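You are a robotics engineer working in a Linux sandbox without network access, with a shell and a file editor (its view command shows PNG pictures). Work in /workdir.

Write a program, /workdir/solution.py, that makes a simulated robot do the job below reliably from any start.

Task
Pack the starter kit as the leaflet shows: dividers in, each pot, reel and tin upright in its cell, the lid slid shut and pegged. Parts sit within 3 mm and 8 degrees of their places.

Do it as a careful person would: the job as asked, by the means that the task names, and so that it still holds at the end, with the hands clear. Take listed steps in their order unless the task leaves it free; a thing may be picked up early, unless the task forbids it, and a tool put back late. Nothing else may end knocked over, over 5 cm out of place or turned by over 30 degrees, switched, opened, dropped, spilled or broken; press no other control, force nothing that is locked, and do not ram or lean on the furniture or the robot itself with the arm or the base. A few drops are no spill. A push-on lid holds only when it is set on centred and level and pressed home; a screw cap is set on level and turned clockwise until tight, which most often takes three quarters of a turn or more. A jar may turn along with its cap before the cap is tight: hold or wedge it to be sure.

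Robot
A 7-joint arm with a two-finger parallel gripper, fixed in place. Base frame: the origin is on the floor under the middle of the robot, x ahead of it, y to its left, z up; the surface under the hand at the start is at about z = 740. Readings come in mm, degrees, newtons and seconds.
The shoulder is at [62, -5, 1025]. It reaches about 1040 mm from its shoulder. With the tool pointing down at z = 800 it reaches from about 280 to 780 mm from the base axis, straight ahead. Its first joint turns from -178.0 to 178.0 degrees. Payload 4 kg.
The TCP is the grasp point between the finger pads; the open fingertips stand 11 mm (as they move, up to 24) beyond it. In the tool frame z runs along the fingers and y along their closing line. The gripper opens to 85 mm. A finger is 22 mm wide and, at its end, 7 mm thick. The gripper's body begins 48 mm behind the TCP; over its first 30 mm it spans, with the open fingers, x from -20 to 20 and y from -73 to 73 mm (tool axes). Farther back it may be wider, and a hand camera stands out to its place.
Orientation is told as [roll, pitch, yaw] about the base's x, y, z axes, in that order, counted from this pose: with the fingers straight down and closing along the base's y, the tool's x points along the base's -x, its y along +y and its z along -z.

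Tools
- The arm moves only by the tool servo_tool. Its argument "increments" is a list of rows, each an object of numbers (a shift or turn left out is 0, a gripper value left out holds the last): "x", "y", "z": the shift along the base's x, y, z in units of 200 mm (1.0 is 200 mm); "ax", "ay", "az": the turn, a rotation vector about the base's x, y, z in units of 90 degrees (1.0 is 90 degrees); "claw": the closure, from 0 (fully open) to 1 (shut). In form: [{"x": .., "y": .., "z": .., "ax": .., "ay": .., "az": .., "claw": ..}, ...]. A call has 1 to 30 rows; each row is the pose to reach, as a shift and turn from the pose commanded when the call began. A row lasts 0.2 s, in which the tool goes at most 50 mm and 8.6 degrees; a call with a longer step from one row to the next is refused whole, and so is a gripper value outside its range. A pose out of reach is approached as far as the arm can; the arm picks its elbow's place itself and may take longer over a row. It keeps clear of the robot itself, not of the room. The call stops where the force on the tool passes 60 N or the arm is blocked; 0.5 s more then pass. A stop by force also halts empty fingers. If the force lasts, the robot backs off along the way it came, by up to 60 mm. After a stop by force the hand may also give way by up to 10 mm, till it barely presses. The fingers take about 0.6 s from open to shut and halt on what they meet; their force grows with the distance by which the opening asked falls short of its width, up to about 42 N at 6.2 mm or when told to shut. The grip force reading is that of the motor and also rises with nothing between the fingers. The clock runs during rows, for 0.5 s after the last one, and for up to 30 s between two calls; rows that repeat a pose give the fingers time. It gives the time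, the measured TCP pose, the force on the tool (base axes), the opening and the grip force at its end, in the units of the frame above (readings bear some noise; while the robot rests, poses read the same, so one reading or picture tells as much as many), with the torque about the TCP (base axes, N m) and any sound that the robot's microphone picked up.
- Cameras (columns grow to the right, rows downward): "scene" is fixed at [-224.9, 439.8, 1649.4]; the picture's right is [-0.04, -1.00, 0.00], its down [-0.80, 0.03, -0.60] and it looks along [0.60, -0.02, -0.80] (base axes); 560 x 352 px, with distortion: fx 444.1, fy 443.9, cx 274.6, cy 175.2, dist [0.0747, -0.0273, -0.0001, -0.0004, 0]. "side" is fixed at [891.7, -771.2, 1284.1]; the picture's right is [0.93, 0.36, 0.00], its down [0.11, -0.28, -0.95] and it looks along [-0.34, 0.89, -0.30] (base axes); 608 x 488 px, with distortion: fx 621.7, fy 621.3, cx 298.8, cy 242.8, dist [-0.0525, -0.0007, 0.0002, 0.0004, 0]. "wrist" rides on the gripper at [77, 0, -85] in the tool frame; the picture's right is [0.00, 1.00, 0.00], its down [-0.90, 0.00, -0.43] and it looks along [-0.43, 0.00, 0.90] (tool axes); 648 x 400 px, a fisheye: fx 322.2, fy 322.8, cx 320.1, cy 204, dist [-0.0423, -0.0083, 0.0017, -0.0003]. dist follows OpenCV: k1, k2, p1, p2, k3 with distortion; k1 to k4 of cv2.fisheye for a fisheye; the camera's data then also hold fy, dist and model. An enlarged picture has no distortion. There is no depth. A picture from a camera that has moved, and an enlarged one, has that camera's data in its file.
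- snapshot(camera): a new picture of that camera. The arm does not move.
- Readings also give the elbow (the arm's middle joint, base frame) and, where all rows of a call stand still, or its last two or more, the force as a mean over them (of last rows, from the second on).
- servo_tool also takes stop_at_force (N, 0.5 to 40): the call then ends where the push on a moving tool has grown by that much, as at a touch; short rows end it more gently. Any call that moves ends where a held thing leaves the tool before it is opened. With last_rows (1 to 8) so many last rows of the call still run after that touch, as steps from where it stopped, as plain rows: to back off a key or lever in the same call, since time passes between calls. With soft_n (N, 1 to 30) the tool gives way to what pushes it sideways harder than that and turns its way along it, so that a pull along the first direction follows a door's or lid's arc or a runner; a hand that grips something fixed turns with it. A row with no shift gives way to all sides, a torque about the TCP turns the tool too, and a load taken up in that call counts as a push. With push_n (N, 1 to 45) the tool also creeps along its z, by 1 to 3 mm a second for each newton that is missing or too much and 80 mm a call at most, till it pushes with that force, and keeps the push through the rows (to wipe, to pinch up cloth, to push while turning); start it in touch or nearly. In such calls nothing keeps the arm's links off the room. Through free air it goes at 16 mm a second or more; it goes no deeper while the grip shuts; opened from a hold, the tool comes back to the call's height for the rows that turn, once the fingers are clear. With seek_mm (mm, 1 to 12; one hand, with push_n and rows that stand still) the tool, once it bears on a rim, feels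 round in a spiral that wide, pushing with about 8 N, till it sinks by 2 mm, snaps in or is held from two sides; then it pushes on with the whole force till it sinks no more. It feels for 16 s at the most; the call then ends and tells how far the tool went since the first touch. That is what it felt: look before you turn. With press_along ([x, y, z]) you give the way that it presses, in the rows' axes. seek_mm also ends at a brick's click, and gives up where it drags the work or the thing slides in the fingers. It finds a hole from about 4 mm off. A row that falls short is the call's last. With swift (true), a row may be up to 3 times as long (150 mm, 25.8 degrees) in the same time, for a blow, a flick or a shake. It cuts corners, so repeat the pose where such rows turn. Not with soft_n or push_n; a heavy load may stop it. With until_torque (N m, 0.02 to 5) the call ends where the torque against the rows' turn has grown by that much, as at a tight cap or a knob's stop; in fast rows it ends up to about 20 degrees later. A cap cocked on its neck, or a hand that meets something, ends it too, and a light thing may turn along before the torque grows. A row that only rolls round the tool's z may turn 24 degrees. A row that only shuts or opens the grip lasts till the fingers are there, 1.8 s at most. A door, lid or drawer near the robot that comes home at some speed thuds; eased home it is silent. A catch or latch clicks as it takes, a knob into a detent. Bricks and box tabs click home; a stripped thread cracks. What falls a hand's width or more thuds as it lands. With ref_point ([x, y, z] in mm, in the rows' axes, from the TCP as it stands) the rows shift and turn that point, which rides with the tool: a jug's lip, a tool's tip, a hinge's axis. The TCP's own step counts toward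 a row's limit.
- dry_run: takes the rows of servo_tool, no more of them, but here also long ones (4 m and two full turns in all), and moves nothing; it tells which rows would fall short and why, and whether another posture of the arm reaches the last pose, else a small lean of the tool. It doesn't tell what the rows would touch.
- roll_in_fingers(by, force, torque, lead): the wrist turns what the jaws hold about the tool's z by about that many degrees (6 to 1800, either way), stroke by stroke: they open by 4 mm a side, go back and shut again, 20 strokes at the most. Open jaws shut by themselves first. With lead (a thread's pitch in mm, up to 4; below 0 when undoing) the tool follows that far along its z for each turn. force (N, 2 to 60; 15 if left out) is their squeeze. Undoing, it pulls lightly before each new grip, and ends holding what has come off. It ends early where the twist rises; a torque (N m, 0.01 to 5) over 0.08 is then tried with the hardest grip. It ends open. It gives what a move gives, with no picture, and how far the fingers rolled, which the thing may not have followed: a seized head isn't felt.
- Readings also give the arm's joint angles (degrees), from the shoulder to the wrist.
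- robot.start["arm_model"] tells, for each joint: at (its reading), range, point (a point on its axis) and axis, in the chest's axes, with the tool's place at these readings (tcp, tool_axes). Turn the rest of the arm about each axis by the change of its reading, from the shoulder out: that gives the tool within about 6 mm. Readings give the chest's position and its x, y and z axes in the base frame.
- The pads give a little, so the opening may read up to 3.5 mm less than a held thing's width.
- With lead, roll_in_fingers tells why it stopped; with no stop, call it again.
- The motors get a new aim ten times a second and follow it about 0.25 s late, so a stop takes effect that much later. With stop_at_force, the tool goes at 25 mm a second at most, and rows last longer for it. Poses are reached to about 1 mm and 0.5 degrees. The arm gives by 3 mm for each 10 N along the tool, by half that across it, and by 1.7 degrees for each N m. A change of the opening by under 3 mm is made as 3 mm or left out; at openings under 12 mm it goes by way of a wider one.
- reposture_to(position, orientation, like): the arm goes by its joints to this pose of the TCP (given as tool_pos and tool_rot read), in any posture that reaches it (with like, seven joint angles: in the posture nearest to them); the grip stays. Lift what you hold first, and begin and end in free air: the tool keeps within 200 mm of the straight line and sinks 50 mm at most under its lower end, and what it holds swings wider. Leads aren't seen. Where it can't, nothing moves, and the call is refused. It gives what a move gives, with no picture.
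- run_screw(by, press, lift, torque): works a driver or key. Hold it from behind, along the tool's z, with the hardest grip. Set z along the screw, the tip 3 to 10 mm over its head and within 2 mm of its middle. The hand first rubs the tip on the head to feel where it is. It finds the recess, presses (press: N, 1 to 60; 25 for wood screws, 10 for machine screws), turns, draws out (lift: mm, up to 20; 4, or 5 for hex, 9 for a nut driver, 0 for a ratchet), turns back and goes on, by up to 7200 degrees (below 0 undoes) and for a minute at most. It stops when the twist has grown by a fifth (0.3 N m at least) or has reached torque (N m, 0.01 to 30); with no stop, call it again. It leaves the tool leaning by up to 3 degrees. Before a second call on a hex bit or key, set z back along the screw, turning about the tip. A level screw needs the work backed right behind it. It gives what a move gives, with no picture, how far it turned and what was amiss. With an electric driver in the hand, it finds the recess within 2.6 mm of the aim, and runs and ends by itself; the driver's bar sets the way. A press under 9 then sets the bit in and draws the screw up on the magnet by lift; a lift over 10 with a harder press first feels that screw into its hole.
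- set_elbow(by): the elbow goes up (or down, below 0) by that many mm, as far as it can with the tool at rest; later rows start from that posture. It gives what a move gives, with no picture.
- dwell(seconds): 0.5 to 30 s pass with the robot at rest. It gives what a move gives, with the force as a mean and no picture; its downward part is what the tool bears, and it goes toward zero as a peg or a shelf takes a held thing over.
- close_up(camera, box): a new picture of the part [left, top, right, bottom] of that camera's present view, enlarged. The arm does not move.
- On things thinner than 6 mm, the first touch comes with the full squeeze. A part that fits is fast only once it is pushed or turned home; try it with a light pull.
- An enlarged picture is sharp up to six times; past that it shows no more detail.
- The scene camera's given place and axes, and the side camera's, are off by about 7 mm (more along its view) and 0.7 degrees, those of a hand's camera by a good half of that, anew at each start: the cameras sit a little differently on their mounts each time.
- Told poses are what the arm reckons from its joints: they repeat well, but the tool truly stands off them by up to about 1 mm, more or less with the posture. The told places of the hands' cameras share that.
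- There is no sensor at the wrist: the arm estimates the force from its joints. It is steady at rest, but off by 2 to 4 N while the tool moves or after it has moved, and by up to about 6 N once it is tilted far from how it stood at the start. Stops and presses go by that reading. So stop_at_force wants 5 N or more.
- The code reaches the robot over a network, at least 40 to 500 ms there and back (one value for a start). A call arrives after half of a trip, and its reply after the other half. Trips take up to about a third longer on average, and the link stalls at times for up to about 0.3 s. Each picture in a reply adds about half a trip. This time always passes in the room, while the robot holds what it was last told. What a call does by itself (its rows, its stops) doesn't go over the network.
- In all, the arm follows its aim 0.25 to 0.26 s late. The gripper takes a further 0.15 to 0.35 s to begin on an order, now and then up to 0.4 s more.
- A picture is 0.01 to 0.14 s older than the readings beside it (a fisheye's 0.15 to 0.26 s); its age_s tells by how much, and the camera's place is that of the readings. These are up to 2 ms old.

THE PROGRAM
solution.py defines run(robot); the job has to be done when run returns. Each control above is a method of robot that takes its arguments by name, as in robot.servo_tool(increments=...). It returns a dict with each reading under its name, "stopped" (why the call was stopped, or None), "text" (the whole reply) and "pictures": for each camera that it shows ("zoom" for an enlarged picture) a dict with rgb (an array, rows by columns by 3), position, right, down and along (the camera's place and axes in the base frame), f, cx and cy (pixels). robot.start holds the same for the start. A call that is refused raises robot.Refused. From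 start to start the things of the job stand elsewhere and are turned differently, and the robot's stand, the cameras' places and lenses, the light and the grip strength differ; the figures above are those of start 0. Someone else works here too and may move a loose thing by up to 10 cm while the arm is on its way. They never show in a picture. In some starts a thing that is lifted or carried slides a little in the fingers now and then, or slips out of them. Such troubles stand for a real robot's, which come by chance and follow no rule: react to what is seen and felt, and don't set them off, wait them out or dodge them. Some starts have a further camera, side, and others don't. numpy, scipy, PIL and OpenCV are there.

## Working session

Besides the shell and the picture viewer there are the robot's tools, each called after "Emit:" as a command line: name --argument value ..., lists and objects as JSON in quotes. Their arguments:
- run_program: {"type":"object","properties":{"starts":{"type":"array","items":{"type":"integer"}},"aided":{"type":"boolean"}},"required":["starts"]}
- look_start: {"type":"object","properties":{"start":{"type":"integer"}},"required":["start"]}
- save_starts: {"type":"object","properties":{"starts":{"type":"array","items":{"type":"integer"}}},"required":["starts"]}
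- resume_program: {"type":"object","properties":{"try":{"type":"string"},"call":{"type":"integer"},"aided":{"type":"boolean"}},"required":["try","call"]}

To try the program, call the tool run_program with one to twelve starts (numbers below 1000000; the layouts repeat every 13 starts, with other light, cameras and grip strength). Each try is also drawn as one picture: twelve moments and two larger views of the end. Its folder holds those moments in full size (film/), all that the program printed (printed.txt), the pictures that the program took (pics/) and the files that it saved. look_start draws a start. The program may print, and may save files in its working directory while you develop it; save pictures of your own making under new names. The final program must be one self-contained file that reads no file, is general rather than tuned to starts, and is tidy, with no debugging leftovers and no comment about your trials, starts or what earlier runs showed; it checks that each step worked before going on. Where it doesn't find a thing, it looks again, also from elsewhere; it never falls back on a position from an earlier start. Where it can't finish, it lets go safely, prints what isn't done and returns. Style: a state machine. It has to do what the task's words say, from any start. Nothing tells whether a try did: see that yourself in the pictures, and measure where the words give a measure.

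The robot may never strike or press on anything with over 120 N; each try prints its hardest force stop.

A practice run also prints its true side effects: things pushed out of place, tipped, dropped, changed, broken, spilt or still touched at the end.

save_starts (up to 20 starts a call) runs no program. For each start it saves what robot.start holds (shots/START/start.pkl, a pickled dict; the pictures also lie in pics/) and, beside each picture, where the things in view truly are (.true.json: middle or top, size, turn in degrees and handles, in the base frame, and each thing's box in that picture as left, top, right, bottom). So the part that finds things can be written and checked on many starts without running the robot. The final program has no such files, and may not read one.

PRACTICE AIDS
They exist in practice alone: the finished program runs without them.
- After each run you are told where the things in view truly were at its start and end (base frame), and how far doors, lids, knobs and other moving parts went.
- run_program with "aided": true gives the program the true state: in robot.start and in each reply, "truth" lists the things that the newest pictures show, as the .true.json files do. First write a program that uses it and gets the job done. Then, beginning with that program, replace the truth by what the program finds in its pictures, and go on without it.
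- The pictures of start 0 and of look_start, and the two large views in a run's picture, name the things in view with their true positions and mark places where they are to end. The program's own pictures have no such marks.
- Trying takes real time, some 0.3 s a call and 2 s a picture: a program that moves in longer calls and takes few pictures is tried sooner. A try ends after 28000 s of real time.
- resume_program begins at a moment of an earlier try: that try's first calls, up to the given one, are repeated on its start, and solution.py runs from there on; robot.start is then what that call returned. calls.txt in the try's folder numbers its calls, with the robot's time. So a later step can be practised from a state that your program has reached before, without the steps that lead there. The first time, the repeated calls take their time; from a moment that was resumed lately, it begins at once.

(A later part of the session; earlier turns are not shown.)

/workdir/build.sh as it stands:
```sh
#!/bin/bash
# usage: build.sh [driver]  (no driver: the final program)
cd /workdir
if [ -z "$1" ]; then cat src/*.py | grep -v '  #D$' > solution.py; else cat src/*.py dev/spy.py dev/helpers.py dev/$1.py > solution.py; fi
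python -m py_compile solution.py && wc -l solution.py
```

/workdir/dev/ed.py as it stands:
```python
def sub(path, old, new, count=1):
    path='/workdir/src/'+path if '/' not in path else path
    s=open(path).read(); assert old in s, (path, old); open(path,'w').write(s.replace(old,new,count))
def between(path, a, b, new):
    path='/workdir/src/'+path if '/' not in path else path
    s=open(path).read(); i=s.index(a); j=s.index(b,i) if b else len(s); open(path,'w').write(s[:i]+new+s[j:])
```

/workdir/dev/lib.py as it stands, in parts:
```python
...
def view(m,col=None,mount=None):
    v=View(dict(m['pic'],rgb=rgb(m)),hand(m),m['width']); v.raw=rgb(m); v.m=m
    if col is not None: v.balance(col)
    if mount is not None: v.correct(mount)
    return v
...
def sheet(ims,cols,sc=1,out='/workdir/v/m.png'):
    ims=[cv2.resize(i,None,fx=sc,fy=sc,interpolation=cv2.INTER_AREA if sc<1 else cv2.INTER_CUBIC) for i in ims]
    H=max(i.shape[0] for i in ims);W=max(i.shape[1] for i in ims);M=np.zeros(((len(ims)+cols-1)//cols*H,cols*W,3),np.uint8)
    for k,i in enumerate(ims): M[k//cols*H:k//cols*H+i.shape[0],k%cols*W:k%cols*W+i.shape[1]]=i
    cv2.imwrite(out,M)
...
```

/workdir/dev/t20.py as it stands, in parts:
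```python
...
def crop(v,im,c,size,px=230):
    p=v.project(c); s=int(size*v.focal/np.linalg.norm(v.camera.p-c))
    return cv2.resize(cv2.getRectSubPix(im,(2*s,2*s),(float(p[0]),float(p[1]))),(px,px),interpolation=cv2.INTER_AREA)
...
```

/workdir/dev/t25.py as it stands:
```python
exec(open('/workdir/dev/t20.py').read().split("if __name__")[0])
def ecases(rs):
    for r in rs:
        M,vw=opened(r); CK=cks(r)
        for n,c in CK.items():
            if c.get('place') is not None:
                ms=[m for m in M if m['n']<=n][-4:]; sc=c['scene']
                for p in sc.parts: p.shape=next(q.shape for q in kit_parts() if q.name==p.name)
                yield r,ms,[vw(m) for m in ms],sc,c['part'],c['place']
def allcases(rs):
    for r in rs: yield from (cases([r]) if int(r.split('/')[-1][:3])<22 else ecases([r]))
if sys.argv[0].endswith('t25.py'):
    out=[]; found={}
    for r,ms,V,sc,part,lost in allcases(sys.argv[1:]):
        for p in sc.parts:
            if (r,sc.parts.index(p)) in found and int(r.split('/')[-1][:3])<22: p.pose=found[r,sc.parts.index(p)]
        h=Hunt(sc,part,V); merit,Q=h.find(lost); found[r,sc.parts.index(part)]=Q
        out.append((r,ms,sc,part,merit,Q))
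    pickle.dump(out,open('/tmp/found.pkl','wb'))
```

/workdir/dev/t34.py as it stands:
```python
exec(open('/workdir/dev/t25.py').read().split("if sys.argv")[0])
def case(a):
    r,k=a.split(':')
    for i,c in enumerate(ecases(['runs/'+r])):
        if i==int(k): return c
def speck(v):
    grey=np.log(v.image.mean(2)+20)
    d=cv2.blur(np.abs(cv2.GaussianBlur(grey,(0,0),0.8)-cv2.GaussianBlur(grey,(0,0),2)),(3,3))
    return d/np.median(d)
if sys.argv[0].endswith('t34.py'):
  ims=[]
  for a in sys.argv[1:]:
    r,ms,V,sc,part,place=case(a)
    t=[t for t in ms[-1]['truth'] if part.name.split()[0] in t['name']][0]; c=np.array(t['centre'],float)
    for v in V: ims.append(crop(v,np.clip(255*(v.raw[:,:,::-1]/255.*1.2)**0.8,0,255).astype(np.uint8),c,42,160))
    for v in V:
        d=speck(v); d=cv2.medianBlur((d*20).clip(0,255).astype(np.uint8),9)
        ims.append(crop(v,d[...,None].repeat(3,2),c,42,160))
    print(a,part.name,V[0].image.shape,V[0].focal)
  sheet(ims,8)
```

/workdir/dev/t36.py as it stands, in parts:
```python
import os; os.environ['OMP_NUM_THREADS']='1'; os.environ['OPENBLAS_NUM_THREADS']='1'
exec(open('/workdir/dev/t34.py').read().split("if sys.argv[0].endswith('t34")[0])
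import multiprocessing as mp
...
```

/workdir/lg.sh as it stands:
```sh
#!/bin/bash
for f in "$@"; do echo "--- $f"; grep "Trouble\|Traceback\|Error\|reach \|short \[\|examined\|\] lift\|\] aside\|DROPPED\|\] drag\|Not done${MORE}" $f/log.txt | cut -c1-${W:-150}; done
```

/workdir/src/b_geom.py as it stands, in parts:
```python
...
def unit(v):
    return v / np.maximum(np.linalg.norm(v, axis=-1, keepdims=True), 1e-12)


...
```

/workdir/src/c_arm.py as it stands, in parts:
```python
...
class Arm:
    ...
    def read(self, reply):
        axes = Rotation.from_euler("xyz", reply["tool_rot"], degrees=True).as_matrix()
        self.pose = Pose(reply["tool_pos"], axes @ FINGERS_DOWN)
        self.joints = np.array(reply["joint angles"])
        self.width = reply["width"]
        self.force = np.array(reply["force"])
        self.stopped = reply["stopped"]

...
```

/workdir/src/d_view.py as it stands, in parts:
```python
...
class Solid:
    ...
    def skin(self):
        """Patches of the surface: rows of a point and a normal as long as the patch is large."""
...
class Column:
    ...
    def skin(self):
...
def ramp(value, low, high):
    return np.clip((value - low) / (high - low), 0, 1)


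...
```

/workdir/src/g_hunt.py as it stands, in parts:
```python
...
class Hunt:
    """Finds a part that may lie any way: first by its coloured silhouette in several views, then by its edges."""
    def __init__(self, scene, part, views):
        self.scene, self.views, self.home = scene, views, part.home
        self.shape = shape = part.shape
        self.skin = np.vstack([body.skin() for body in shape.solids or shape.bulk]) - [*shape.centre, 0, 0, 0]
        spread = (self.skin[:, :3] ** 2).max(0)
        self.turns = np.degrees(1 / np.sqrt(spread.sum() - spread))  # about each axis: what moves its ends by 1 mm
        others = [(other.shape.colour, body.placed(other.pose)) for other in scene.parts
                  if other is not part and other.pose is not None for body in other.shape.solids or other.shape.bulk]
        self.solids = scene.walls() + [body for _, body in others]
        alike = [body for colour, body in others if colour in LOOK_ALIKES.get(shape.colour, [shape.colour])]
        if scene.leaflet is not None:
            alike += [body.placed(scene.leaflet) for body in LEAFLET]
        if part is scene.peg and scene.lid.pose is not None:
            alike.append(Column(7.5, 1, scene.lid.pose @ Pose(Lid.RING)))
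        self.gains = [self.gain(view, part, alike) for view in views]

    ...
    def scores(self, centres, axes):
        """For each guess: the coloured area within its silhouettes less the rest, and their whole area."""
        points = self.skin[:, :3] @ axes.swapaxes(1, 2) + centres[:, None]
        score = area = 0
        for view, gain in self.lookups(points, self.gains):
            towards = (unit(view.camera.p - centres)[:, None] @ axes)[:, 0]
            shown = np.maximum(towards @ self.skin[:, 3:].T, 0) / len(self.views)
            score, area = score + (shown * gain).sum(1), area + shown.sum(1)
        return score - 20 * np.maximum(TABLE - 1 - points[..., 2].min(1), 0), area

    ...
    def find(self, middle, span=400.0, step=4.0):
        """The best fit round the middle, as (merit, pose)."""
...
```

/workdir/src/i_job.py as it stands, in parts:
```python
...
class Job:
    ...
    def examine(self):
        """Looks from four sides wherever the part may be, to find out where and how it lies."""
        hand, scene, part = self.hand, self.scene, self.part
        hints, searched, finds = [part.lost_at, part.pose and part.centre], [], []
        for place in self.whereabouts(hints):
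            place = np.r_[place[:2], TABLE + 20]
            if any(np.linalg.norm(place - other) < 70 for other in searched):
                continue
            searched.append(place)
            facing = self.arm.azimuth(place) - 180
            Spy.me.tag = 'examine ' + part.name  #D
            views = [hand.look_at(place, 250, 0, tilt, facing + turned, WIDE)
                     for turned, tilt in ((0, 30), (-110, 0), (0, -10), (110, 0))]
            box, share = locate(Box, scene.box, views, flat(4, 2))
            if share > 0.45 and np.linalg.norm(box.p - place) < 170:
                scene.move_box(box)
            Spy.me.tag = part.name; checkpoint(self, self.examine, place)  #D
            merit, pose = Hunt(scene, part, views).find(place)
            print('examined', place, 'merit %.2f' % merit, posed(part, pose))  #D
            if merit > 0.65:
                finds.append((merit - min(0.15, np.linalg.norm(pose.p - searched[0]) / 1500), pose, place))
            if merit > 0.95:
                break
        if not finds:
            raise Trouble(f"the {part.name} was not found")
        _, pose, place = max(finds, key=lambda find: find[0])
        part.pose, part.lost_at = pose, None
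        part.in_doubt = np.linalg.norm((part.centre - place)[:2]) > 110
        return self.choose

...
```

```bash
cd /workdir && cat > dev/t37.py <<'EOF'
exec(open('/workdir/dev/t34.py').read().split("if sys.argv[0].endswith('t34")[0])
ims=[]
for a in sys.argv[1:]:
    r,ms,V,sc,part,place=case(a); h=Hunt(sc,part,V)
    nm={'peg':'locking','lid':'sliding'}.get(part.name,part.name.split()[0])
    t=min([t for t in ms[-1]['truth'] if nm in t['name']],key=lambda t:np.linalg.norm(place-t['centre'])); c=np.array(t['centre'],float)
    size=130 if nm=='sliding' else 42
    for v in V: ims.append(crop(v,np.clip(255*(v.raw[:,:,::-1]/255.*1.1)**0.9,0,255).astype(np.uint8),c,size,160))
    for v,g in zip(V,h.gains): ims.append(crop(v,np.clip((g+0.4)*255,0,255).astype(np.uint8)[...,None].repeat(3,2),c,size,160))
sheet(ims,8)
EOF
python dev/t37.py 038_start322:0 038_start320:7 034_start310:0 034_start313:1 038_start320:8 034_start311:1; python dev/t32.py 038_start322:0,1,4,6 038_start320:7,8 034_start310:0,2,4 034_start313:1,2,3 034_start311:1,2,3
```

```text
038_start322:0 clasp  m 0.24     tilt  90 true  90 [-0.  1.  0.] 6s sh 0.56 col -0.02 seen 4.0
038_start322:1 clasp  m 0.18     tilt  90 true  90 [-0.  1.  0.] 7s sh 0.62 col -0.03 seen 4.0
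038_start322:4 clasp  m 0.35     tilt 110 true  90 [-382.  216.    4.] 6s sh 0.28 col 0.09 seen 3.2
038_start322:6 clasp  m 0.36     tilt 110 true  90 [-438.  146.   34.] 7s sh 0.27 col 0.10 seen 3.6
038_start320:7 clasp  m 0.86     tilt  90 true  90 [-2.  0.  0.] 6s sh 0.54 col 0.20 seen 4.0
038_start320:8 clasp  m 0.89     tilt   0 true   0 [-0.  1.  1.] 6s sh 0.49 col 0.28 seen 4.0
034_start310:0 clasp  m 0.96     tilt  90 true  90 [-1.  1.  0.] 6s sh 0.57 col 0.26 seen 3.8
034_start310:2 clasp  m 0.23     tilt  90 true   0 [ 223. -440.    0.] 6s sh 0.29 col -0.00 seen 2.8
034_start310:4 clasp  m 0.09 box tilt  90 true   0 [ 191. -128.    8.] 2s sh 0.42 col -0.03 seen 0.5
034_start313:1 clasp  m 0.88 box tilt  90 true  90 [ 1. -0.  0.] 5s sh 0.63 col 0.13 seen 3.9
034_start313:2 clasp  m 0.04 box tilt 180 true  90 [ 25. -44.  -1.] 2s sh 0.61 col -0.08 seen 1.8
034_start313:3 clasp  m 0.91 box tilt  90 true  90 [ 1. -0.  0.] 7s sh 0.68 col 0.11 seen 1.0
034_start311:1 clasp  m 0.78     tilt   0 true   0 [1. 0. 1.] 9s sh 0.37 col 0.29 seen 4.0
034_start311:2 clasp  m 0.26     tilt  90 true   0 [ 158. -295.    0.] 6s sh 0.34 col 0.00 seen 2.0
034_start311:3 clasp  m 0.27     tilt  90 true   0 [-50. -81.   0.] 9s sh 0.35 col 0.01 seen 3.2
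```

View /workdir/v/m.png

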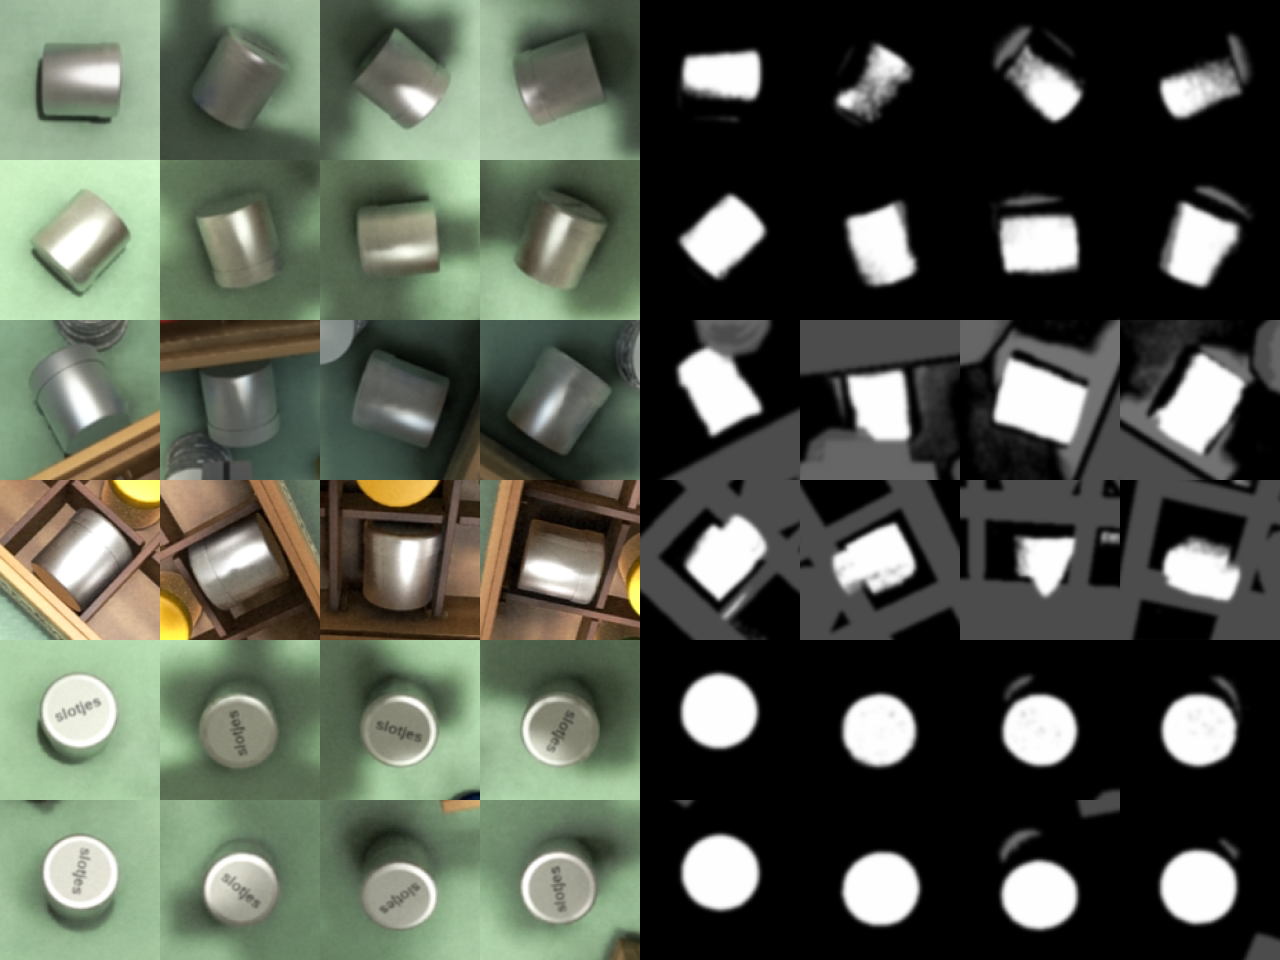

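```bash
cd /workdir && cat > /tmp/e.py <<'EOF'
exec(open('/workdir/dev/ed.py').read())
sub('g_hunt.py','''            towards = (unit(view.camera.p - centres)[:, None] @ axes)[:, 0]
            shown = np.maximum(towards @ self.skin[:, 3:].T, 0) / len(self.views)
''','''            sight = unit(view.camera.p - centres)
            facing = np.maximum((sight[:, None] @ axes)[:, 0] @ normals.T, 0)
            shown = facing * np.linalg.norm(self.skin[:, 3:], axis=1) / len(self.views)
            if self.mirrors:  # where it mirrors the table it has no colour of its own
                shown *= ramp(2 * facing * (axes[:, 2] @ normals.T) - sight[:, 2:], -0.1, 0.3)
''')
sub('g_hunt.py','''        points = self.skin[:, :3] @ axes.swapaxes(1, 2) + centres[:, None]
        score = area = 0
''','''        points, normals = self.skin[:, :3] @ axes.swapaxes(1, 2) + centres[:, None], unit(self.skin[:, 3:])
        score = area = 0
''')
sub('g_hunt.py','''        self.shape = shape = part.shape
''','''        self.shape = shape = part.shape
        self.mirrors = isinstance(shape, Pot) and shape.is_tin
''')
sub('i_job.py','''            if merit > 0.65:
                finds.append((merit - min(0.15, np.linalg.norm(pose.p - searched[0]) / 1500), pose, place))
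''','''            if merit > 0.65:
                aside = np.linalg.norm((pose(part.shape.centre) - place)[:2]) > 110
                finds.append((merit - min(0.15, np.linalg.norm(pose.p - searched[0]) / 1500) - 0.25 * aside, pose, aside))
''')
sub('i_job.py','''        _, pose, place = max(finds, key=lambda find: find[0])
        part.pose, part.lost_at = pose, None
        part.in_doubt = np.linalg.norm((part.centre - place)[:2]) > 110
''','''        _, part.pose, part.in_doubt = max(finds, key=lambda find: find[0])
        part.lost_at = None
''')
EOF
python /tmp/e.py; python dev/t32.py 038_start322:0,1,2,4,6,9,11,13,14 038_start320:7,8 034_start310:0,2,4,5,6 034_start313:1,2,3 034_start311:1,2,3,4,5 037_start317:0 034_start308:0
```

```text
038_start322:0 clasp  m 0.91     tilt  90 true  90 [1. 1. 0.] 7s sh 0.61 col 0.18 seen 4.0
038_start322:1 clasp  m 0.90     tilt  90 true  90 [-0.  1.  0.] 7s sh 0.61 col 0.16 seen 4.0
038_start322:2 clasp  m 0.88     tilt  90 true  90 [-0.  1.  0.] 7s sh 0.59 col 0.17 seen 4.0
038_start322:4 clasp  m 0.31     tilt 126 true  90 [-472.   94.   46.] 9s sh 0.07 col 0.24 seen 4.0
038_start322:6 clasp  m 0.36     tilt  90 true  90 [-554.   34.    0.] 9s sh 0.07 col 0.16 seen 4.0
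038_start322:9 clasp  m 0.50     tilt  90 true  90 [-564.   28.    0.] 8s sh 0.19 col 0.19 seen 4.0
038_start322:11 clasp  m 0.41     tilt  90 true  90 [-547.   43.    0.] 9s sh 0.08 col 0.21 seen 4.0
038_start322:13 clasp  m 0.90     tilt  90 true  90 [-0.  1.  0.] 7s sh 0.60 col 0.18 seen 4.0
038_start322:14 clasp  m 0.89     tilt  90 true  90 [-0.  1.  0.] 7s sh 0.60 col 0.16 seen 4.0
038_start320:7 clasp  m 1.18     tilt  90 true  90 [-2.  1.  0.] 5s sh 0.53 col 0.53 seen 4.0
038_start320:8 clasp  m 1.10     tilt   0 true   0 [-0.  1.  1.] 8s sh 0.49 col 0.49 seen 4.0
034_start310:0 clasp  m 1.21     tilt  90 true  90 [-0.  1.  0.] 6s sh 0.54 col 0.56 seen 3.8
034_start310:2 clasp  m 0.16     tilt  90 true   0 [ 225. -432.    0.] 7s sh 0.10 col 0.00 seen 3.0
034_start310:4 clasp  m 0.13 box tilt 180 true   0 [ 225. -170.    7.] 2s sh 0.47 col -0.03 seen 0.8
034_start310:5 clasp  m 0.22     tilt  90 true   0 [   0. -244.    0.] 9s sh 0.27 col 0.00 seen 3.5
034_start310:6 clasp  m 0.24     tilt 180 true   0 [ 173. -417.   -1.] 7s sh 0.33 col 0.00 seen 1.7
034_start313:1 clasp  m 1.13 box tilt  90 true  90 [ 1. -0.  0.] 6s sh 0.59 col 0.41 seen 3.9
034_start313:2 clasp  m 0.10 box tilt 180 true  90 [ 25. -44.  -1.] 2s sh 0.61 col -0.05 seen 1.8
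034_start313:3 clasp  m 1.17 box tilt  90 true  90 [ 1. -0.  0.] 8s sh 0.68 col 0.37 seen 1.0
034_start311:1 clasp  m 1.01     tilt   0 true   0 [1. 0. 1.] 10s sh 0.37 col 0.52 seen 4.0
034_start311:2 clasp  m 0.24     tilt  90 true   0 [ 177. -304.    0.] 6s sh 0.31 col 0.00 seen 2.5
034_start311:3 clasp  m 1.04     tilt   0 true   0 [-1.  0.  1.] 9s sh 0.64 col 0.28 seen 2.6
034_start311:4 clasp  m 0.89     tilt   0 true   0 [-0. -0.  1.] 9s sh 0.62 col 0.15 seen 2.0
034_start311:5 clasp  m 0.10 box tilt 180 true   0 [175. -37.   7.] 2s sh 0.36 col -0.05 seen 1.0
037_start317:0 clasp  m 1.15     tilt 179 true 180 [-0.  0. -4.] 7s sh 0.71 col 0.44 seen 4.0
034_start308:0 clasp  m 1.24     tilt   0 true   0 [-0. -1.  1.] 7s sh 0.62 col 0.49 seen 4.0
```

```bash
cd /workdir && awk -F'[][ ]' '$2>=278 && $2<=352' runs/038_start320/log.txt | cut -c1-170 | grep -v "== choose\|leaflet\|pots \|lid \|rack" | head -60; MORE='\|clear \|victims\|likeness\|result.*tilt [1-9]' W=135 ./lg.sh runs/038_start319 runs/038_start321 | cut -c1-120
```

```text
[278 708s] == put_aside yellow pot
[278 708s] aside [334.7 596.  759. ] [-1.0, 0.0, 0.0] lean 0
[282 721s] == pick_divider short divider
[285 726s] measure short divider 0.78 [-1.  -0.5  0. ] err [-0.4 -0.9  0. ] 0.0
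[288 731s] take short divider 4.0 [ 0.2 -0.2 -0.7]
[289 734s] == insert_divider short divider
[291 738s] held short divider tool [ 0.6 -0.2  0.1] tilt 1
[291 738s] box 0.98 [ 0.1 -0.2] 0.04 err [ 0.4 -0.5  0. ] 0.2
[294 746s]  level [ 1.5 -0.2 51. ] [-0.2  2.1 -0.2]
[295 748s]   stop: stopped in row 10: the force on the tool changed by as much as was asked; the commanded pose now lies on the r
[295 748s]  down 0 [ 0.5 -0.1 35.1] [-2.3  2.  -0.1]
[296 750s]   stop: stopped in row 6: the force on the tool changed by as much as was asked; the commanded pose now lies on the ro
[296 750s]  down 1.2 [-0.5  1.  35. ] [-2.   2.8 -0.4]
[297 752s]   stop: stopped in row 5: the force on the tool changed by as much as was asked; the commanded pose now lies on the ro
[297 752s]  down -1.2 [ 0.3  0.6 35. ] [-5.7  3.4 -0.3]
[298 754s]   stop: stopped in row 5: the force on the tool changed by as much as was asked; the commanded pose now lies on the ro
[298 754s]  down 2.2 [ 0.4  0.5 35.1] [-3.9  3.8 -0.7]
[299 756s]   stop: stopped in row 6: the force on the tool changed by as much as was asked; the commanded pose now lies on the ro
[299 756s]  down -2.2 [ 0.4 -1.  35. ] [-2.4  3.2  0.3]
[299 756s] Trouble: the divider did not enter its slots.
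[299 756s] == recover short divider
[300 758s] == put_aside short divider
[300 758s] aside [365.4 550.9 740. ] [0.0, 0.0, 1.0] lean 0
[304 769s] == survey short divider
[317 792s] repostured [12.9  5.5 -3.  94.9  0.  57.5  0.4]
[320 795s] found box [0.9, 0.33] 0.98 err [0.4 0.6 0. ] -0.1
[320 795s] found yellow [1.35, 0.38, 0.36]
[320 795s] found red [2.2]
[320 795s] found blue [2.33, 0.64]
[320 795s] found pink [2.14]
[320 795s] found white [1.79, 2.65, 0.37, 0.37]
[320 795s] hole [0.6700000166893005, 0.20999999344348907]
[320 795s] found block 0.93 err [0.4 1.6 0. ] -87.0
[320 795s] found peg [1.32, 1.17, 0.35, 0.1, 0.01, -0.08] [array([  0.4,  -1.4, -16. ])]
[320 795s] == examine yellow pot
[328 828s] short [-4.7 -2.6 -6.9] [-0.9  0.4  0.4] [ 60.4  57.2 -19.6  41.7  16.3  84.  107.1] (np.float64(688.358208758967), 83.04116727566303, np.float64(113.6943313652
[331 832s] likeness -12.47 -2.14
[331 832s] examined [315.9 602.8 760. ] merit 1.05 at [314.1 597.5 759. ] tilt 90  | err [-0.9  1.5  0. ] true tilt 90
[331 832s] == make_room short divider
[331 832s] == pick_divider short divider
[333 845s] measure short divider 0.75 [ 2.6 -0.8  0. ] err [0.1 0.1 0. ] -0.1
[336 850s] take short divider 4.0 [-0.2 -0.3 -0.1]
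[337 852s] == insert_divider short divider
[339 857s] held short divider tool [ 0.9 -0.3  0.1] tilt 0
[339 857s] box 0.98 [ 0.2 -0.6] 0.05 err [0.5 0.  0. ] -0.1
[342 864s]  level [ 2.  -0.7 52.1] [-0.2  3.2 -1.2]
[343 869s]  down 0 [ 0.8  0.3 -0.2] [-2.   3.2 -0.2]
[345 873s] == seat_divider short divider
[348 880s]   stop: stopped in row 18: the force on the tool changed by as much as was asked; the commanded pose now lies on the r
[348 880s] press -0.5349628962731003 [-0.9  2.9  0.7] stopped in row 18: the force on the tool changed by as much as was asked; the commanded pose now lies on the row's l
[349 882s] result short divider at [-0.1  0.3] yaw 0 tilt 0 z [748.0, 776.0]
[349 882s] == lift yellow pot
[351 886s] measure yellow pot 0.82 [ 0.   2.5 -0.3] true [315.0, 596.0, 759.0] yaw 70.0 tilt 90; mine [317.9 594.9 759. ] [-0.94, 0.33, -0.0]
[351 886s] lift 2.1 lean 40 38.0 54.0 [17.6  0.  29.9] [-0.8, 0.0, -0.6]
--- runs/038_start319
victims [['purple pot', 'purple pot', '0', '90'], ['yellow pot', 'flip', '0', '90']]
[98 216s] Trouble: the short divider slipped out of the fingers.
[123 273s] likeness 19.61 2.62
[123 273s] examined [509.9 159.5 760. ] merit 1.37 at [524.4 102.3 750.5] tilt 91  | err [-0.6  0.3  0.5] true tilt 90
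[123 273s] lift 46.8 lean 9 28.0 42 [  0.  -21.9  14. ] [0.0, 1.0, -0.0]
[127 285s] aside [219.  389.3 782. ] [0.0, -1.0, 0.0] lean 0
[135 304s] lift 20.4 lean 73 4 30.0 [47.2  0.  35.6] [-0.5, 0.0, -0.9]
[140 317s] aside [133.5 474.3 740. ] [0.0, 0.0, 1.0] lean 30
[175 403s] DROPPED purple pot [487.4 337.8 815.7]
[203 470s] likeness -4.95 -8.82
[203 470s] examined [487.4 337.8 760. ] merit 1.15 at [488.  336.3 767. ] tilt 90 box | err [ 0.  -0.7  0. ] true tilt 9
[203 470s] clear short divider True
[203 470s] lift 5.5 lean 0 4 16.0 [-17.    0.   33.9] [0.0, 0.0, -1.0]
[207 490s] aside [600.8 209.7 740. ] [0.0, 0.0, 1.0] lean 0
[211 502s] drag [-16.8  17.1   0. ] [488.  336.3 787. ]
[228 547s] likeness -9.28 -4.98
[228 547s] examined [488.  336.3 760. ] merit 1.06 at [468.2 352.1 767. ] tilt 90 box | err [-0.8 -0.9  0. ] true tilt 9
[228 547s] lift 6.3 lean 0 40.0 47.0 [22.6  0.  20. ] [-1.0, 0.0, -0.0]
[232 565s] aside [688.6 191.4 759. ] [1.0, 0.0, 0.0] lean 0
[257 622s] lift 2.2 lean 40 38.0 54.0 [17.6  0.  29.9] [-0.8, 0.0, -0.6]
[263 637s] aside [692.1 171.7 740. ] [0.0, 0.0, 1.0] lean 50
[278 675s] likeness 0.28 0.00
[278 675s] examined [692.1 171.7 760. ] merit 1.26 at [692.  172.1 760. ] tilt 0  | err [-1.   0.1  0. ] true tilt 0
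[311 760s] Trouble: the yellow pot slipped out of the fingers.
[336 820s] likeness -15.77 -2.98
[336 820s] examined [116.9 647.6 760. ] merit 0.99 at [116.  642.3 759. ] tilt 90  | err [-2.   1.3  0. ] true tilt 90
[338 829s] lift 2.2 lean 40 38.0 54.0 [17.6  0.  29.9] [-0.8, 0.0, -0.6]
[344 842s] aside [126.3 651.6 740. ] [0.0, 0.0, 1.0] lean 50
[359 881s] likeness 0.34 0.00
[359 881s] examined [126.3 651.6 760. ] merit 1.34 at [126.  651.9 760. ] tilt 0  | err [-1.  -0.1  0. ] true tilt 0
[368 905s] Trouble: the yellow pot slipped out of the fingers.
[396 975s] likeness 0.33 0.00
[396 975s] examined [411.6 415.7 760. ] merit 1.30 at [409.9 414.9 768. ] tilt 0 box | err [-1.1 -0.1  0. ] true tilt 0
--- runs/038_start321
victims [['green pot', 'green pot', '0', '90'], ['red pot', 'flip', '0', '90']]
[142 296s] DROPPED green pot [422.6 431.8 816.3]
[168 352s] likeness -12.93 -2.79
[168 352s] examined [422.6 431.8 760. ] merit 1.23 at [423.5 430.9 767. ] tilt 90 box | err [ 0.5 -1.1  0. ] true tilt 9
[168 352s] clear short divider True
[168 352s] lift 5.3 lean 0 4 16.0 [-17.    0.   33.9] [0.0, 0.0, -1.0]
[173 374s] aside [364.1 580.  740. ] [0.0, 0.0, 1.0] lean 0
[177 384s] drag [  9.7 -22.    0. ] [423.5 430.9 787. ]
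[193 423s] likeness -12.11 -2.42
[193 423s] examined [423.5 430.9 760. ] merit 1.19 at [432.7 410.4 767. ] tilt 90 box | err [ 0.7 -1.6  0. ] true tilt 9
[193 423s] lift 6.5 lean 0 40.0 47.0 [22.6  0.  20. ] [-1.0, 0.0, -0.0]
[197 442s] aside [634.  199.9 759. ] [1.0, 0.0, 0.0] lean 0
[223 499s] lift 2.0 lean 40 38.0 54.0 [17.6  0.  29.9] [-0.8, 0.0, -0.6]
[229 511s] aside [637.5 180.2 740. ] [0.0, 0.0, 1.0] lean 50
[245 550s] likeness 0.36 0.00
[245 550s] examined [637.5 180.2 760. ] merit 1.26 at [637.4 180.8 760. ] tilt 0  | err [-0.6 -1.2  0. ] true tilt 0
[280 627s] DROPPED flip red pot
[282 631s] lift 5.5 lean 35 38.0 54.0 [-14.9   0.    6.5] [0.8, 0.0, 0.6]
[290 649s] aside [261.7 456.4 759. ] [-1.0, 0.0, 0.0] lean 35
[297 669s] lift 2.5 lean 40 38.0 54.0 [17.6  0.  29.9] [-0.8, 0.0, -0.6]
[303 683s] aside [246.4 469.2 740. ] [0.0, 0.0, 1.0] lean 50
[320 722s] likeness 0.00 -0.49
[320 722s] examined [246.4 469.2 760. ] merit 1.04 at [247.9 468.2 760. ] tilt 174  | err [ 0.9 -0.8 -0. ] true tilt 180
[320 722s] lift 6.7 lean 46 38.0 54.0 [13.6  0.   5.3] [-0.8, 0.0, 0.6]
[325 742s] aside [261.7 456.4 759. ] [1.0, 0.0, 0.0] lean 40
[333 764s] lift 2.3 lean 40 38.0 54.0 [17.6  0.  29.9] [-0.8, 0.0, -0.6]
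[339 775s] aside [246.4 469.2 740. ] [0.0, 0.0, 1.0] lean 50
[356 814s] likeness 0.29 0.00
[356 814s] examined [246.4 469.2 760. ] merit 1.29 at [246.8 468.9 760. ] tilt 0  | err [ 0.8 -1.1  0. ] true tilt 0
```

```bash
cd /workdir && echo "lid peg" > dev/kinds.txt; ./build.sh drop
```

```text
2601 solution.py
```

Emit:
run_program --starts '[323,324,325,326]' --aided true

```text
start 323: the program ran to its end; ended at 828 s after 400 calls; force stops 0; side effects: none; picture: runs/039_start323/film.png
truly, at the start (base frame, mm): kit box middle [495.0, 374.0, 771.0], turned -52.0 degrees; long divider middle [654.0, 140.0, 759.0], turned -40.0 degrees; short divider middle [584.0, 58.0, 759.0], turned -40.0 degrees; short divider middle [607.0, 85.0, 759.0], turned -40.0 degrees; short divider middle [630.0, 113.0, 759.0], turned -40.0 degrees; red bead pot middle [357.0, 296.0, 760.0], turned -118.0 degrees; yellow bead pot middle [236.0, 438.0, 760.0], turned -54.0 degrees; green bead pot middle [212.0, 505.0, 760.0], turned -115.0 degrees; purple bead pot middle [300.0, 382.0, 760.0], turned -63.0 degrees; pink bead pot middle [189.0, 617.0, 760.0], turned -56.0 degrees; white thread reel middle [397.0, 555.0, 760.0], turned -125.0 degrees; blue thread reel middle [485.0, 548.0, 760.0], turned -136.0 degrees; clasp tin middle [285.0, 611.0, 759.0], turned -77.0 degrees; sliding lid middle [846.0, 208.0, 752.0], turned -112.0 degrees; locking peg middle [330.0, 520.0, 756.0], turned 139.0 degrees; peg block middle [445.0, 219.0, 751.0], turned -45.0 degrees
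truly, at the end (base frame, mm): kit box middle [495.0, 375.0, 771.0], turned -52.0 degrees; long divider middle [491.0, 380.0, 762.0], turned -52.0 degrees; short divider middle [524.0, 338.0, 762.0], turned 37.0 degrees; short divider middle [491.0, 380.0, 762.0], turned 38.0 degrees; short divider middle [458.0, 423.0, 762.0], turned -142.0 degrees; red bead pot middle [463.0, 460.0, 768.0], turned 145.0 degrees; yellow bead pot middle [496.0, 418.0, 768.0], turned -131.0 degrees; green bead pot middle [528.0, 376.0, 768.0], turned 110.0 degrees; purple bead pot middle [561.0, 333.0, 768.0], turned 51.0 degrees; pink bead pot middle [420.0, 428.0, 768.0], turned -107.0 degrees; white thread reel middle [453.0, 385.0, 768.0], turned 158.0 degrees; blue thread reel middle [486.0, 344.0, 768.0], turned -179.0 degrees; clasp tin middle [520.0, 301.0, 767.0], turned 55.0 degrees; sliding lid middle [496.0, 373.0, 804.0], turned -52.0 degrees; locking peg middle [562.0, 288.0, 796.0], turned -26.0 degrees; peg block middle [445.0, 219.0, 751.0], turned -45.0 degrees
packed 14 troubles 2

start 324: the program ran to its end; ended at 1175 s after 498 calls; force stops 0; side effects: none; picture: runs/039_start324/film.png
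truly, at the start (base frame, mm): kit box middle [538.0, 285.0, 771.0], turned -40.0 degrees; long divider middle [729.0, 52.0, 759.0], turned -25.0 degrees; short divider middle [683.0, -46.0, 759.0], turned -25.0 degrees; short divider middle [698.0, -13.0, 759.0], turned -25.0 degrees; short divider middle [714.0, 20.0, 759.0], turned -25.0 degrees; red bead pot middle [314.0, 398.0, 760.0], turned 126.0 degrees; yellow bead pot middle [470.0, 586.0, 760.0], turned -48.0 degrees; green bead pot middle [315.0, 503.0, 760.0], turned 169.0 degrees; purple bead pot middle [414.0, 540.0, 760.0], turned -106.0 degrees; pink bead pot middle [480.0, 665.0, 760.0], turned 71.0 degrees; white thread reel middle [549.0, 512.0, 760.0], turned -75.0 degrees; blue thread reel middle [374.0, 451.0, 760.0], turned -78.0 degrees; clasp tin middle [307.0, 301.0, 759.0], turned 126.0 degrees; sliding lid middle [954.0, 156.0, 752.0], turned 149.0 degrees; locking peg middle [571.0, 451.0, 756.0], turned 141.0 degrees; peg block middle [516.0, 148.0, 751.0], turned -45.0 degrees
truly, at the end (base frame, mm): kit box middle [540.0, 286.0, 771.0], turned -40.0 degrees; long divider middle [534.0, 290.0, 762.0], turned -40.0 degrees; short divider middle [576.0, 255.0, 762.0], turned 50.0 degrees; short divider middle [534.0, 290.0, 762.0], turned 50.0 degrees; short divider middle [493.0, 324.0, 762.0], turned 50.0 degrees; red bead pot middle [490.0, 363.0, 768.0], turned 119.0 degrees; yellow bead pot middle [531.0, 328.0, 768.0], turned -78.0 degrees; green bead pot middle [573.0, 293.0, 768.0], turned 19.0 degrees; purple bead pot middle [615.0, 258.0, 768.0], turned -176.0 degrees; pink bead pot middle [455.0, 321.0, 768.0], turned 167.0 degrees; white thread reel middle [496.0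, 286.0, 768.0], turned -90.0 degrees; blue thread reel middle [538.0, 252.0, 768.0], turned -137.0 degrees; clasp tin middle [580.0, 218.0, 767.0], turned -61.0 degrees; sliding lid middle [541.0, 284.0, 804.0], turned -40.0 degrees; locking peg middle [624.0, 215.0, 796.0], turned -80.0 degrees; peg block middle [516.0, 148.0, 751.0], turned -45.0 degrees
packed 14 troubles 3

start 325: the program ran to its end; ended at 3250 s after 1259 calls; force stops 0; side effects: none; picture: runs/039_start325/film.png
truly, at the start (base frame, mm): kit box middle [493.0, 476.0, 771.0], turned 50.0 degrees; long divider middle [594.0, 287.0, 759.0], turned -54.0 degrees; short divider middle [507.0, 223.0, 759.0], turned -54.0 degrees; short divider middle [536.0, 244.0, 759.0], turned -54.0 degrees; short divider middle [565.0, 265.0, 759.0], turned -54.0 degrees; red bead pot middle [437.0, 582.0, 760.0], turned -34.0 degrees; yellow bead pot middle [194.0, 477.0, 760.0], turned -61.0 degrees; green bead pot middle [260.0, 786.0, 760.0], turned -126.0 degrees; purple bead pot middle [348.0, 519.0, 760.0], turned 90.0 degrees; pink bead pot middle [209.0, 629.0, 760.0], turned -156.0 degrees; white thread reel middle [279.0, 449.0, 760.0], turned 38.0 degrees; blue thread reel middle [311.0, 610.0, 760.0], turned -22.0 degrees; clasp tin middle [254.0, 692.0, 759.0], turned -173.0 degrees; sliding lid middle [745.0, 323.0, 752.0], turned -46.0 degrees; locking peg middle [308.0, 411.0, 756.0], turned -111.0 degrees; peg block middle [410.0, 325.0, 751.0], turned -45.0 degrees
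truly, at the end (base frame, mm): kit box middle [477.0, 479.0, 771.0], turned -17.0 degrees; long divider middle [471.0, 481.0, 762.0], turned -17.0 degrees; short divider middle [508.0, 223.0, 759.0], turned -53.0 degrees; short divider middle [538.0, 460.0, 776.0], turned 73.0 degrees; short divider middle [565.0, 265.0, 759.0], turned -53.0 degrees; red bead pot middle [331.0, 366.0, 760.0], turned -95.0 degrees; yellow bead pot middle [194.0, 477.0, 760.0], turned -61.0 degrees; green bead pot middle [260.0, 786.0, 760.0], turned -126.0 degrees; purple bead pot middle [300.0, 528.0, 760.0], turned 90.0 degrees; pink bead pot middle [209.0, 629.0, 760.0], turned -156.0 degrees; white thread reel middle [279.0, 449.0, 760.0], turned 38.0 degrees; blue thread reel middle [311.0, 610.0, 760.0], turned -22.0 degrees; clasp tin middle [254.0, 692.0, 759.0], turned -173.0 degrees; sliding lid middle [745.0, 323.0, 752.0], turned -46.0 degrees; locking peg middle [308.0, 411.0, 756.0], turned -111.0 degrees; divider rack middle [551.0, 255.0, 746.0], turned -53.0 degrees
packed 1 troubles 19

start 326: the program ran to its end; ended at 1176 s after 518 calls; force stops 0; side effects: none; picture: runs/039_start326/film.png
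truly, at the start (base frame, mm): kit box middle [596.0, 362.0, 771.0], turned -14.0 degrees; long divider middle [744.0, 141.0, 759.0], turned -51.0 degrees; short divider middle [660.0, 73.0, 759.0], turned -51.0 degrees; short divider middle [688.0, 96.0, 759.0], turned -51.0 degrees; short divider middle [716.0, 118.0, 759.0], turned -51.0 degrees; red bead pot middle [263.0, 672.0, 760.0], turned 154.0 degrees; yellow bead pot middle [368.0, 322.0, 760.0], turned -42.0 degrees; green bead pot middle [469.0, 486.0, 760.0], turned 157.0 degrees; purple bead pot middle [396.0, 589.0, 760.0], turned -107.0 degrees; pink bead pot middle [273.0, 470.0, 760.0], turned -94.0 degrees; white thread reel middle [361.0, 764.0, 760.0], turned 138.0 degrees; blue thread reel middle [325.0, 514.0, 760.0], turned 68.0 degrees; clasp tin middle [409.0, 456.0, 759.0], turned -117.0 degrees; sliding lid middle [917.0, 192.0, 752.0], turned 165.0 degrees; locking peg middle [776.0, 10.0, 756.0], turned 116.0 degrees; peg block middle [516.0, 219.0, 751.0], turned -45.0 degrees
truly, at the end (base frame, mm): kit box middle [595.0, 362.0, 771.0], turned -56.0 degrees; long divider middle [592.0, 367.0, 762.0], turned -55.0 degrees; short divider middle [561.0, 411.0, 762.0], turned -145.0 degrees; short divider middle [592.0, 367.0, 762.0], turned 35.0 degrees; short divider middle [623.0, 323.0, 762.0], turned 35.0 degrees; red bead pot middle [569.0, 449.0, 768.0], turned -172.0 degrees; yellow bead pot middle [599.0, 405.0, 768.0], turned -62.0 degrees; green bead pot middle [630.0, 361.0, 768.0], turned 151.0 degrees; purple bead pot middle [661.0, 316.0, 768.0], turned -179.0 degrees; pink bead pot middle [524.0, 419.0, 768.0], turned 163.0 degrees; white thread reel middle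 [555.0, 375.0, 768.0], turned 99.0 degrees; blue thread reel middle [585.0, 330.0, 768.0], turned 8.0 degrees; clasp tin middle [615.0, 286.0, 767.0], turned 161.0 degrees; sliding lid middle [596.0, 360.0, 804.0], turned -56.0 degrees; locking peg middle [658.0, 271.0, 796.0], turned -117.0 degrees; peg block middle [516.0, 219.0, 751.0], turned -45.0 degrees
packed 14 troubles 6
```

```bash
cd /workdir; MORE='\|clear \|victims\|likeness\|rings\|turn box\|result' W=140 ./lg.sh runs/039_start325 | head -70
```

```text
--- runs/039_start325
[0 0s] victims ['lid', 'peg']
[33 60s] Trouble: the box was not where it had been seen.
[93 183s] examined [551. 255. 760.] merit 0.78 at [511.7 212.5 758.5] tilt 10  | err [  4.7 -10.5  -0.5] true tilt 0
[103 215s] likeness 2.52 3.25
[103 215s] examined [207.3 348.5 760. ] merit 0.68 at [207.7 349.3 760.9] tilt 90  | err [-299.3  126.3    1.9] true tilt 0
[113 242s] examined [551. 255. 760.] merit 0.53 at [578.1  42.8 754. ] tilt 0  | err [  71.1 -180.2   -5. ] true tilt 0
[125 274s] likeness 2.22 2.94
[125 274s] examined [207.5 349.3 760. ] merit 0.71 at [208.3 350.7 751.8] tilt 90  | err [-298.7  127.7   -7.2] true tilt 0
[125 274s] turn box (50, 0, 0, 0, 0, -70) [-6.  56.5 74.5] ['purple pot', 'red pot']
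[131 303s] aside [300.6 527.7 740. ] [0.0, 0.0, 1.0] lean 0
[135 312s] turn box (50, 0, 0, 0, 0, -70) [-6.  56.5 74.5] ['red pot']
[141 332s] aside [330.6 365.7 740. ] [0.0, 0.0, 1.0] lean 10
[145 343s] turn box (50, 0, 0, 0, 0, -70) [-6.  56.5 74.5] []
[175 406s] result long divider at [12.8 -0. ] yaw 0 tilt 0 z [748.0, 776.0]
[225 504s] Trouble: the divider is not in its slots.
[255 568s] likeness 7.75 11.25
[255 568s] examined [550.7 255.3 760. ] merit 0.65 at [473.5 130.4 742. ] tilt 90  | err [-34.5 -92.6 -17. ] true tilt 0
[255 568s] Trouble: no free way.
[286 641s] likeness 8.60 8.45
[286 641s] examined [551.1 255.  760. ] merit 0.71 at [453. 151. 742.] tilt 90  | err [-55. -72. -17.] true tilt 0
[298 676s] examined [172.2 328.8 760. ] merit 0.76 at [223.3 383.6 754. ] tilt 0  | err [-314.7  -76.4  -22. ] true tilt 0
[308 702s] likeness 7.12 5.84
[308 702s] examined [269.6 336.3 760. ] merit 0.75 at [255.5 348.6 738.5] tilt 101  | err [-252.5  125.6  -20.5] true tilt 0
[318 732s] examined [551.1 255.  760. ] merit 0.55 at [403.7 149.4 754. ] tilt 0  | err [-104.3  -73.6   -5. ] true tilt 0
[330 768s] likeness 1.48 4.07
[330 768s] examined [165.8 334.3 760. ] merit 0.71 at [212.5 323.2 742. ] tilt 90  | err [-295.5  100.2  -17. ] true tilt 0
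[339 794s] likeness 2.76 1.92
[339 794s] examined [251.1 257.3 760. ] merit 0.71 at [250.7 298.5 742. ] tilt 90  | err [-257.3   75.5  -17. ] true tilt 0
[339 794s] lift 3.3 lean 0 4 16.0 [17.   0.  33.9] [0.0, 0.0, -1.0]
[341 808s] Trouble: met something on the way to the short divider.
[370 875s] likeness 12.73 14.51
[370 875s] examined [529.  460.6 760. ] merit 0.87 at [634.  630.3 773. ] tilt 44  | err [ 96.  170.3  -3. ] true tilt 0
[381 906s] likeness 6.14 3.27
[381 906s] examined [505.9 224.7 760. ] merit 0.82 at [350.1 253.9 742. ] tilt 90  | err [-157.9   30.9  -17. ] true tilt 0
[389 922s] likeness 2.00 2.00
[389 922s] examined [634.  630.3 760. ] merit 0.87 at [675.5 714.1 785.9] tilt 99  | err [137.5 254.1   9.9] true tilt 0
[400 953s] likeness 6.89 3.11
[400 953s] examined [505.9 224.7 760. ] merit 0.81 at [352.7 251.6 742. ] tilt 90  | err [-155.3   28.6  -17. ] true tilt 0
[410 981s] examined [550.8 255.1 760. ] merit 0.62 at [518.1 110.8 756.4] tilt 17  | err [  10.1 -112.2   -2.6] true tilt 0
[410 981s] Trouble: the short divider was not found.
[442 1060s] likeness 3.34 5.70
[442 1060s] examined [550.9 254.9 760. ] merit 0.57 at [479.  124.9 742. ] tilt 90  | err [-29.  -98.1 -17. ] true tilt 0
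[442 1060s] Trouble: no free way.
[475 1143s] likeness 7.07 10.84
[475 1143s] examined [550.5 255.2 760. ] merit 0.72 at [463.5 140.7 742. ] tilt 90  | err [-44.5 -82.3 -17. ] true tilt 0
[475 1143s] Trouble: no free way.
[503 1215s] likeness 1.32 3.49
[503 1215s] examined [550.8 255.3 760. ] merit 0.52 at [411.  193.2 742. ] tilt 90  | err [-97.  -29.8 -17. ] true tilt 0
[514 1248s] likeness 2.23 4.04
[514 1248s] examined [187.3 306.  760. ] merit 0.76 at [221.  293.1 742. ] tilt 90  | err [-287.    70.1  -17. ] true tilt 0
[523 1274s] examined [273.8 236.6 760. ] merit 0.65 at [287.7 262.9 754. ] tilt 0  | err [-220.3   39.9   -5. ] true tilt 0
[533 1301s] examined [550.8 255.3 760. ] merit 0.59 at [568.9  52.  754. ] tilt 0  | err [  60.9 -171.    -5. ] true tilt 0
[544 1335s] likeness 1.52 2.68
[544 1335s] examined [150.4 324.4 760. ] merit 0.74 at [260.5 281.7 803.2] tilt 90  | err [-247.5   58.7   44.2] true tilt 0
[553 1361s] likeness 2.60 1.04
[553 1361s] examined [194.3 268.  760. ] merit 0.82 at [261.1 342.6 732.4] tilt 108  | err [-246.9  119.6  -26.6] true tilt 0
[553 1361s] Trouble: no room or reach to take the short divider.
[581 1422s] likeness 13.37 12.13
[581 1422s] examined [675.5 714.1 760. ] merit 0.82 at [634.7 635.  768.3] tilt 90  | err [ 96.7 175.   -7.7] true tilt 0
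[592 1456s] likeness 7.35 7.12
[592 1456s] examined [209.6 339.6 760. ] merit 0.70 at [237.5 365.5 742. ] tilt 90  | err [-270.5  142.5  -17. ] true tilt 0
[602 1484s] likeness 4.49 3.38
[602 1484s] examined [508.4 221.7 760. ] merit 0.84 at [346.9 257.2 742. ] tilt 90  | err [-161.1   34.2  -17. ] true tilt 0
[613 1512s] likeness 10.46 12.65
[613 1512s] examined [553.8 277.5 760. ] merit 0.75 at [432.1 172.2 742. ] tilt 90  | err [-75.9 -50.8 -17. ] true tilt 0
[624 1542s] examined [551.1 255.5 760. ] merit 0.62 at [532.7  94.5 754.9] tilt 16  | err [  24.7 -128.5   -4.1] true tilt 0
[634 1574s] likeness 8.49 3.46
[634 1574s] examined [209.6 339.6 760. ] merit 0.76 at [237.2 368.5 745.2] tilt 59  | err [-270.8  145.5  -13.8] true tilt 0
[644 1604s] likeness 8.60 9.58
```

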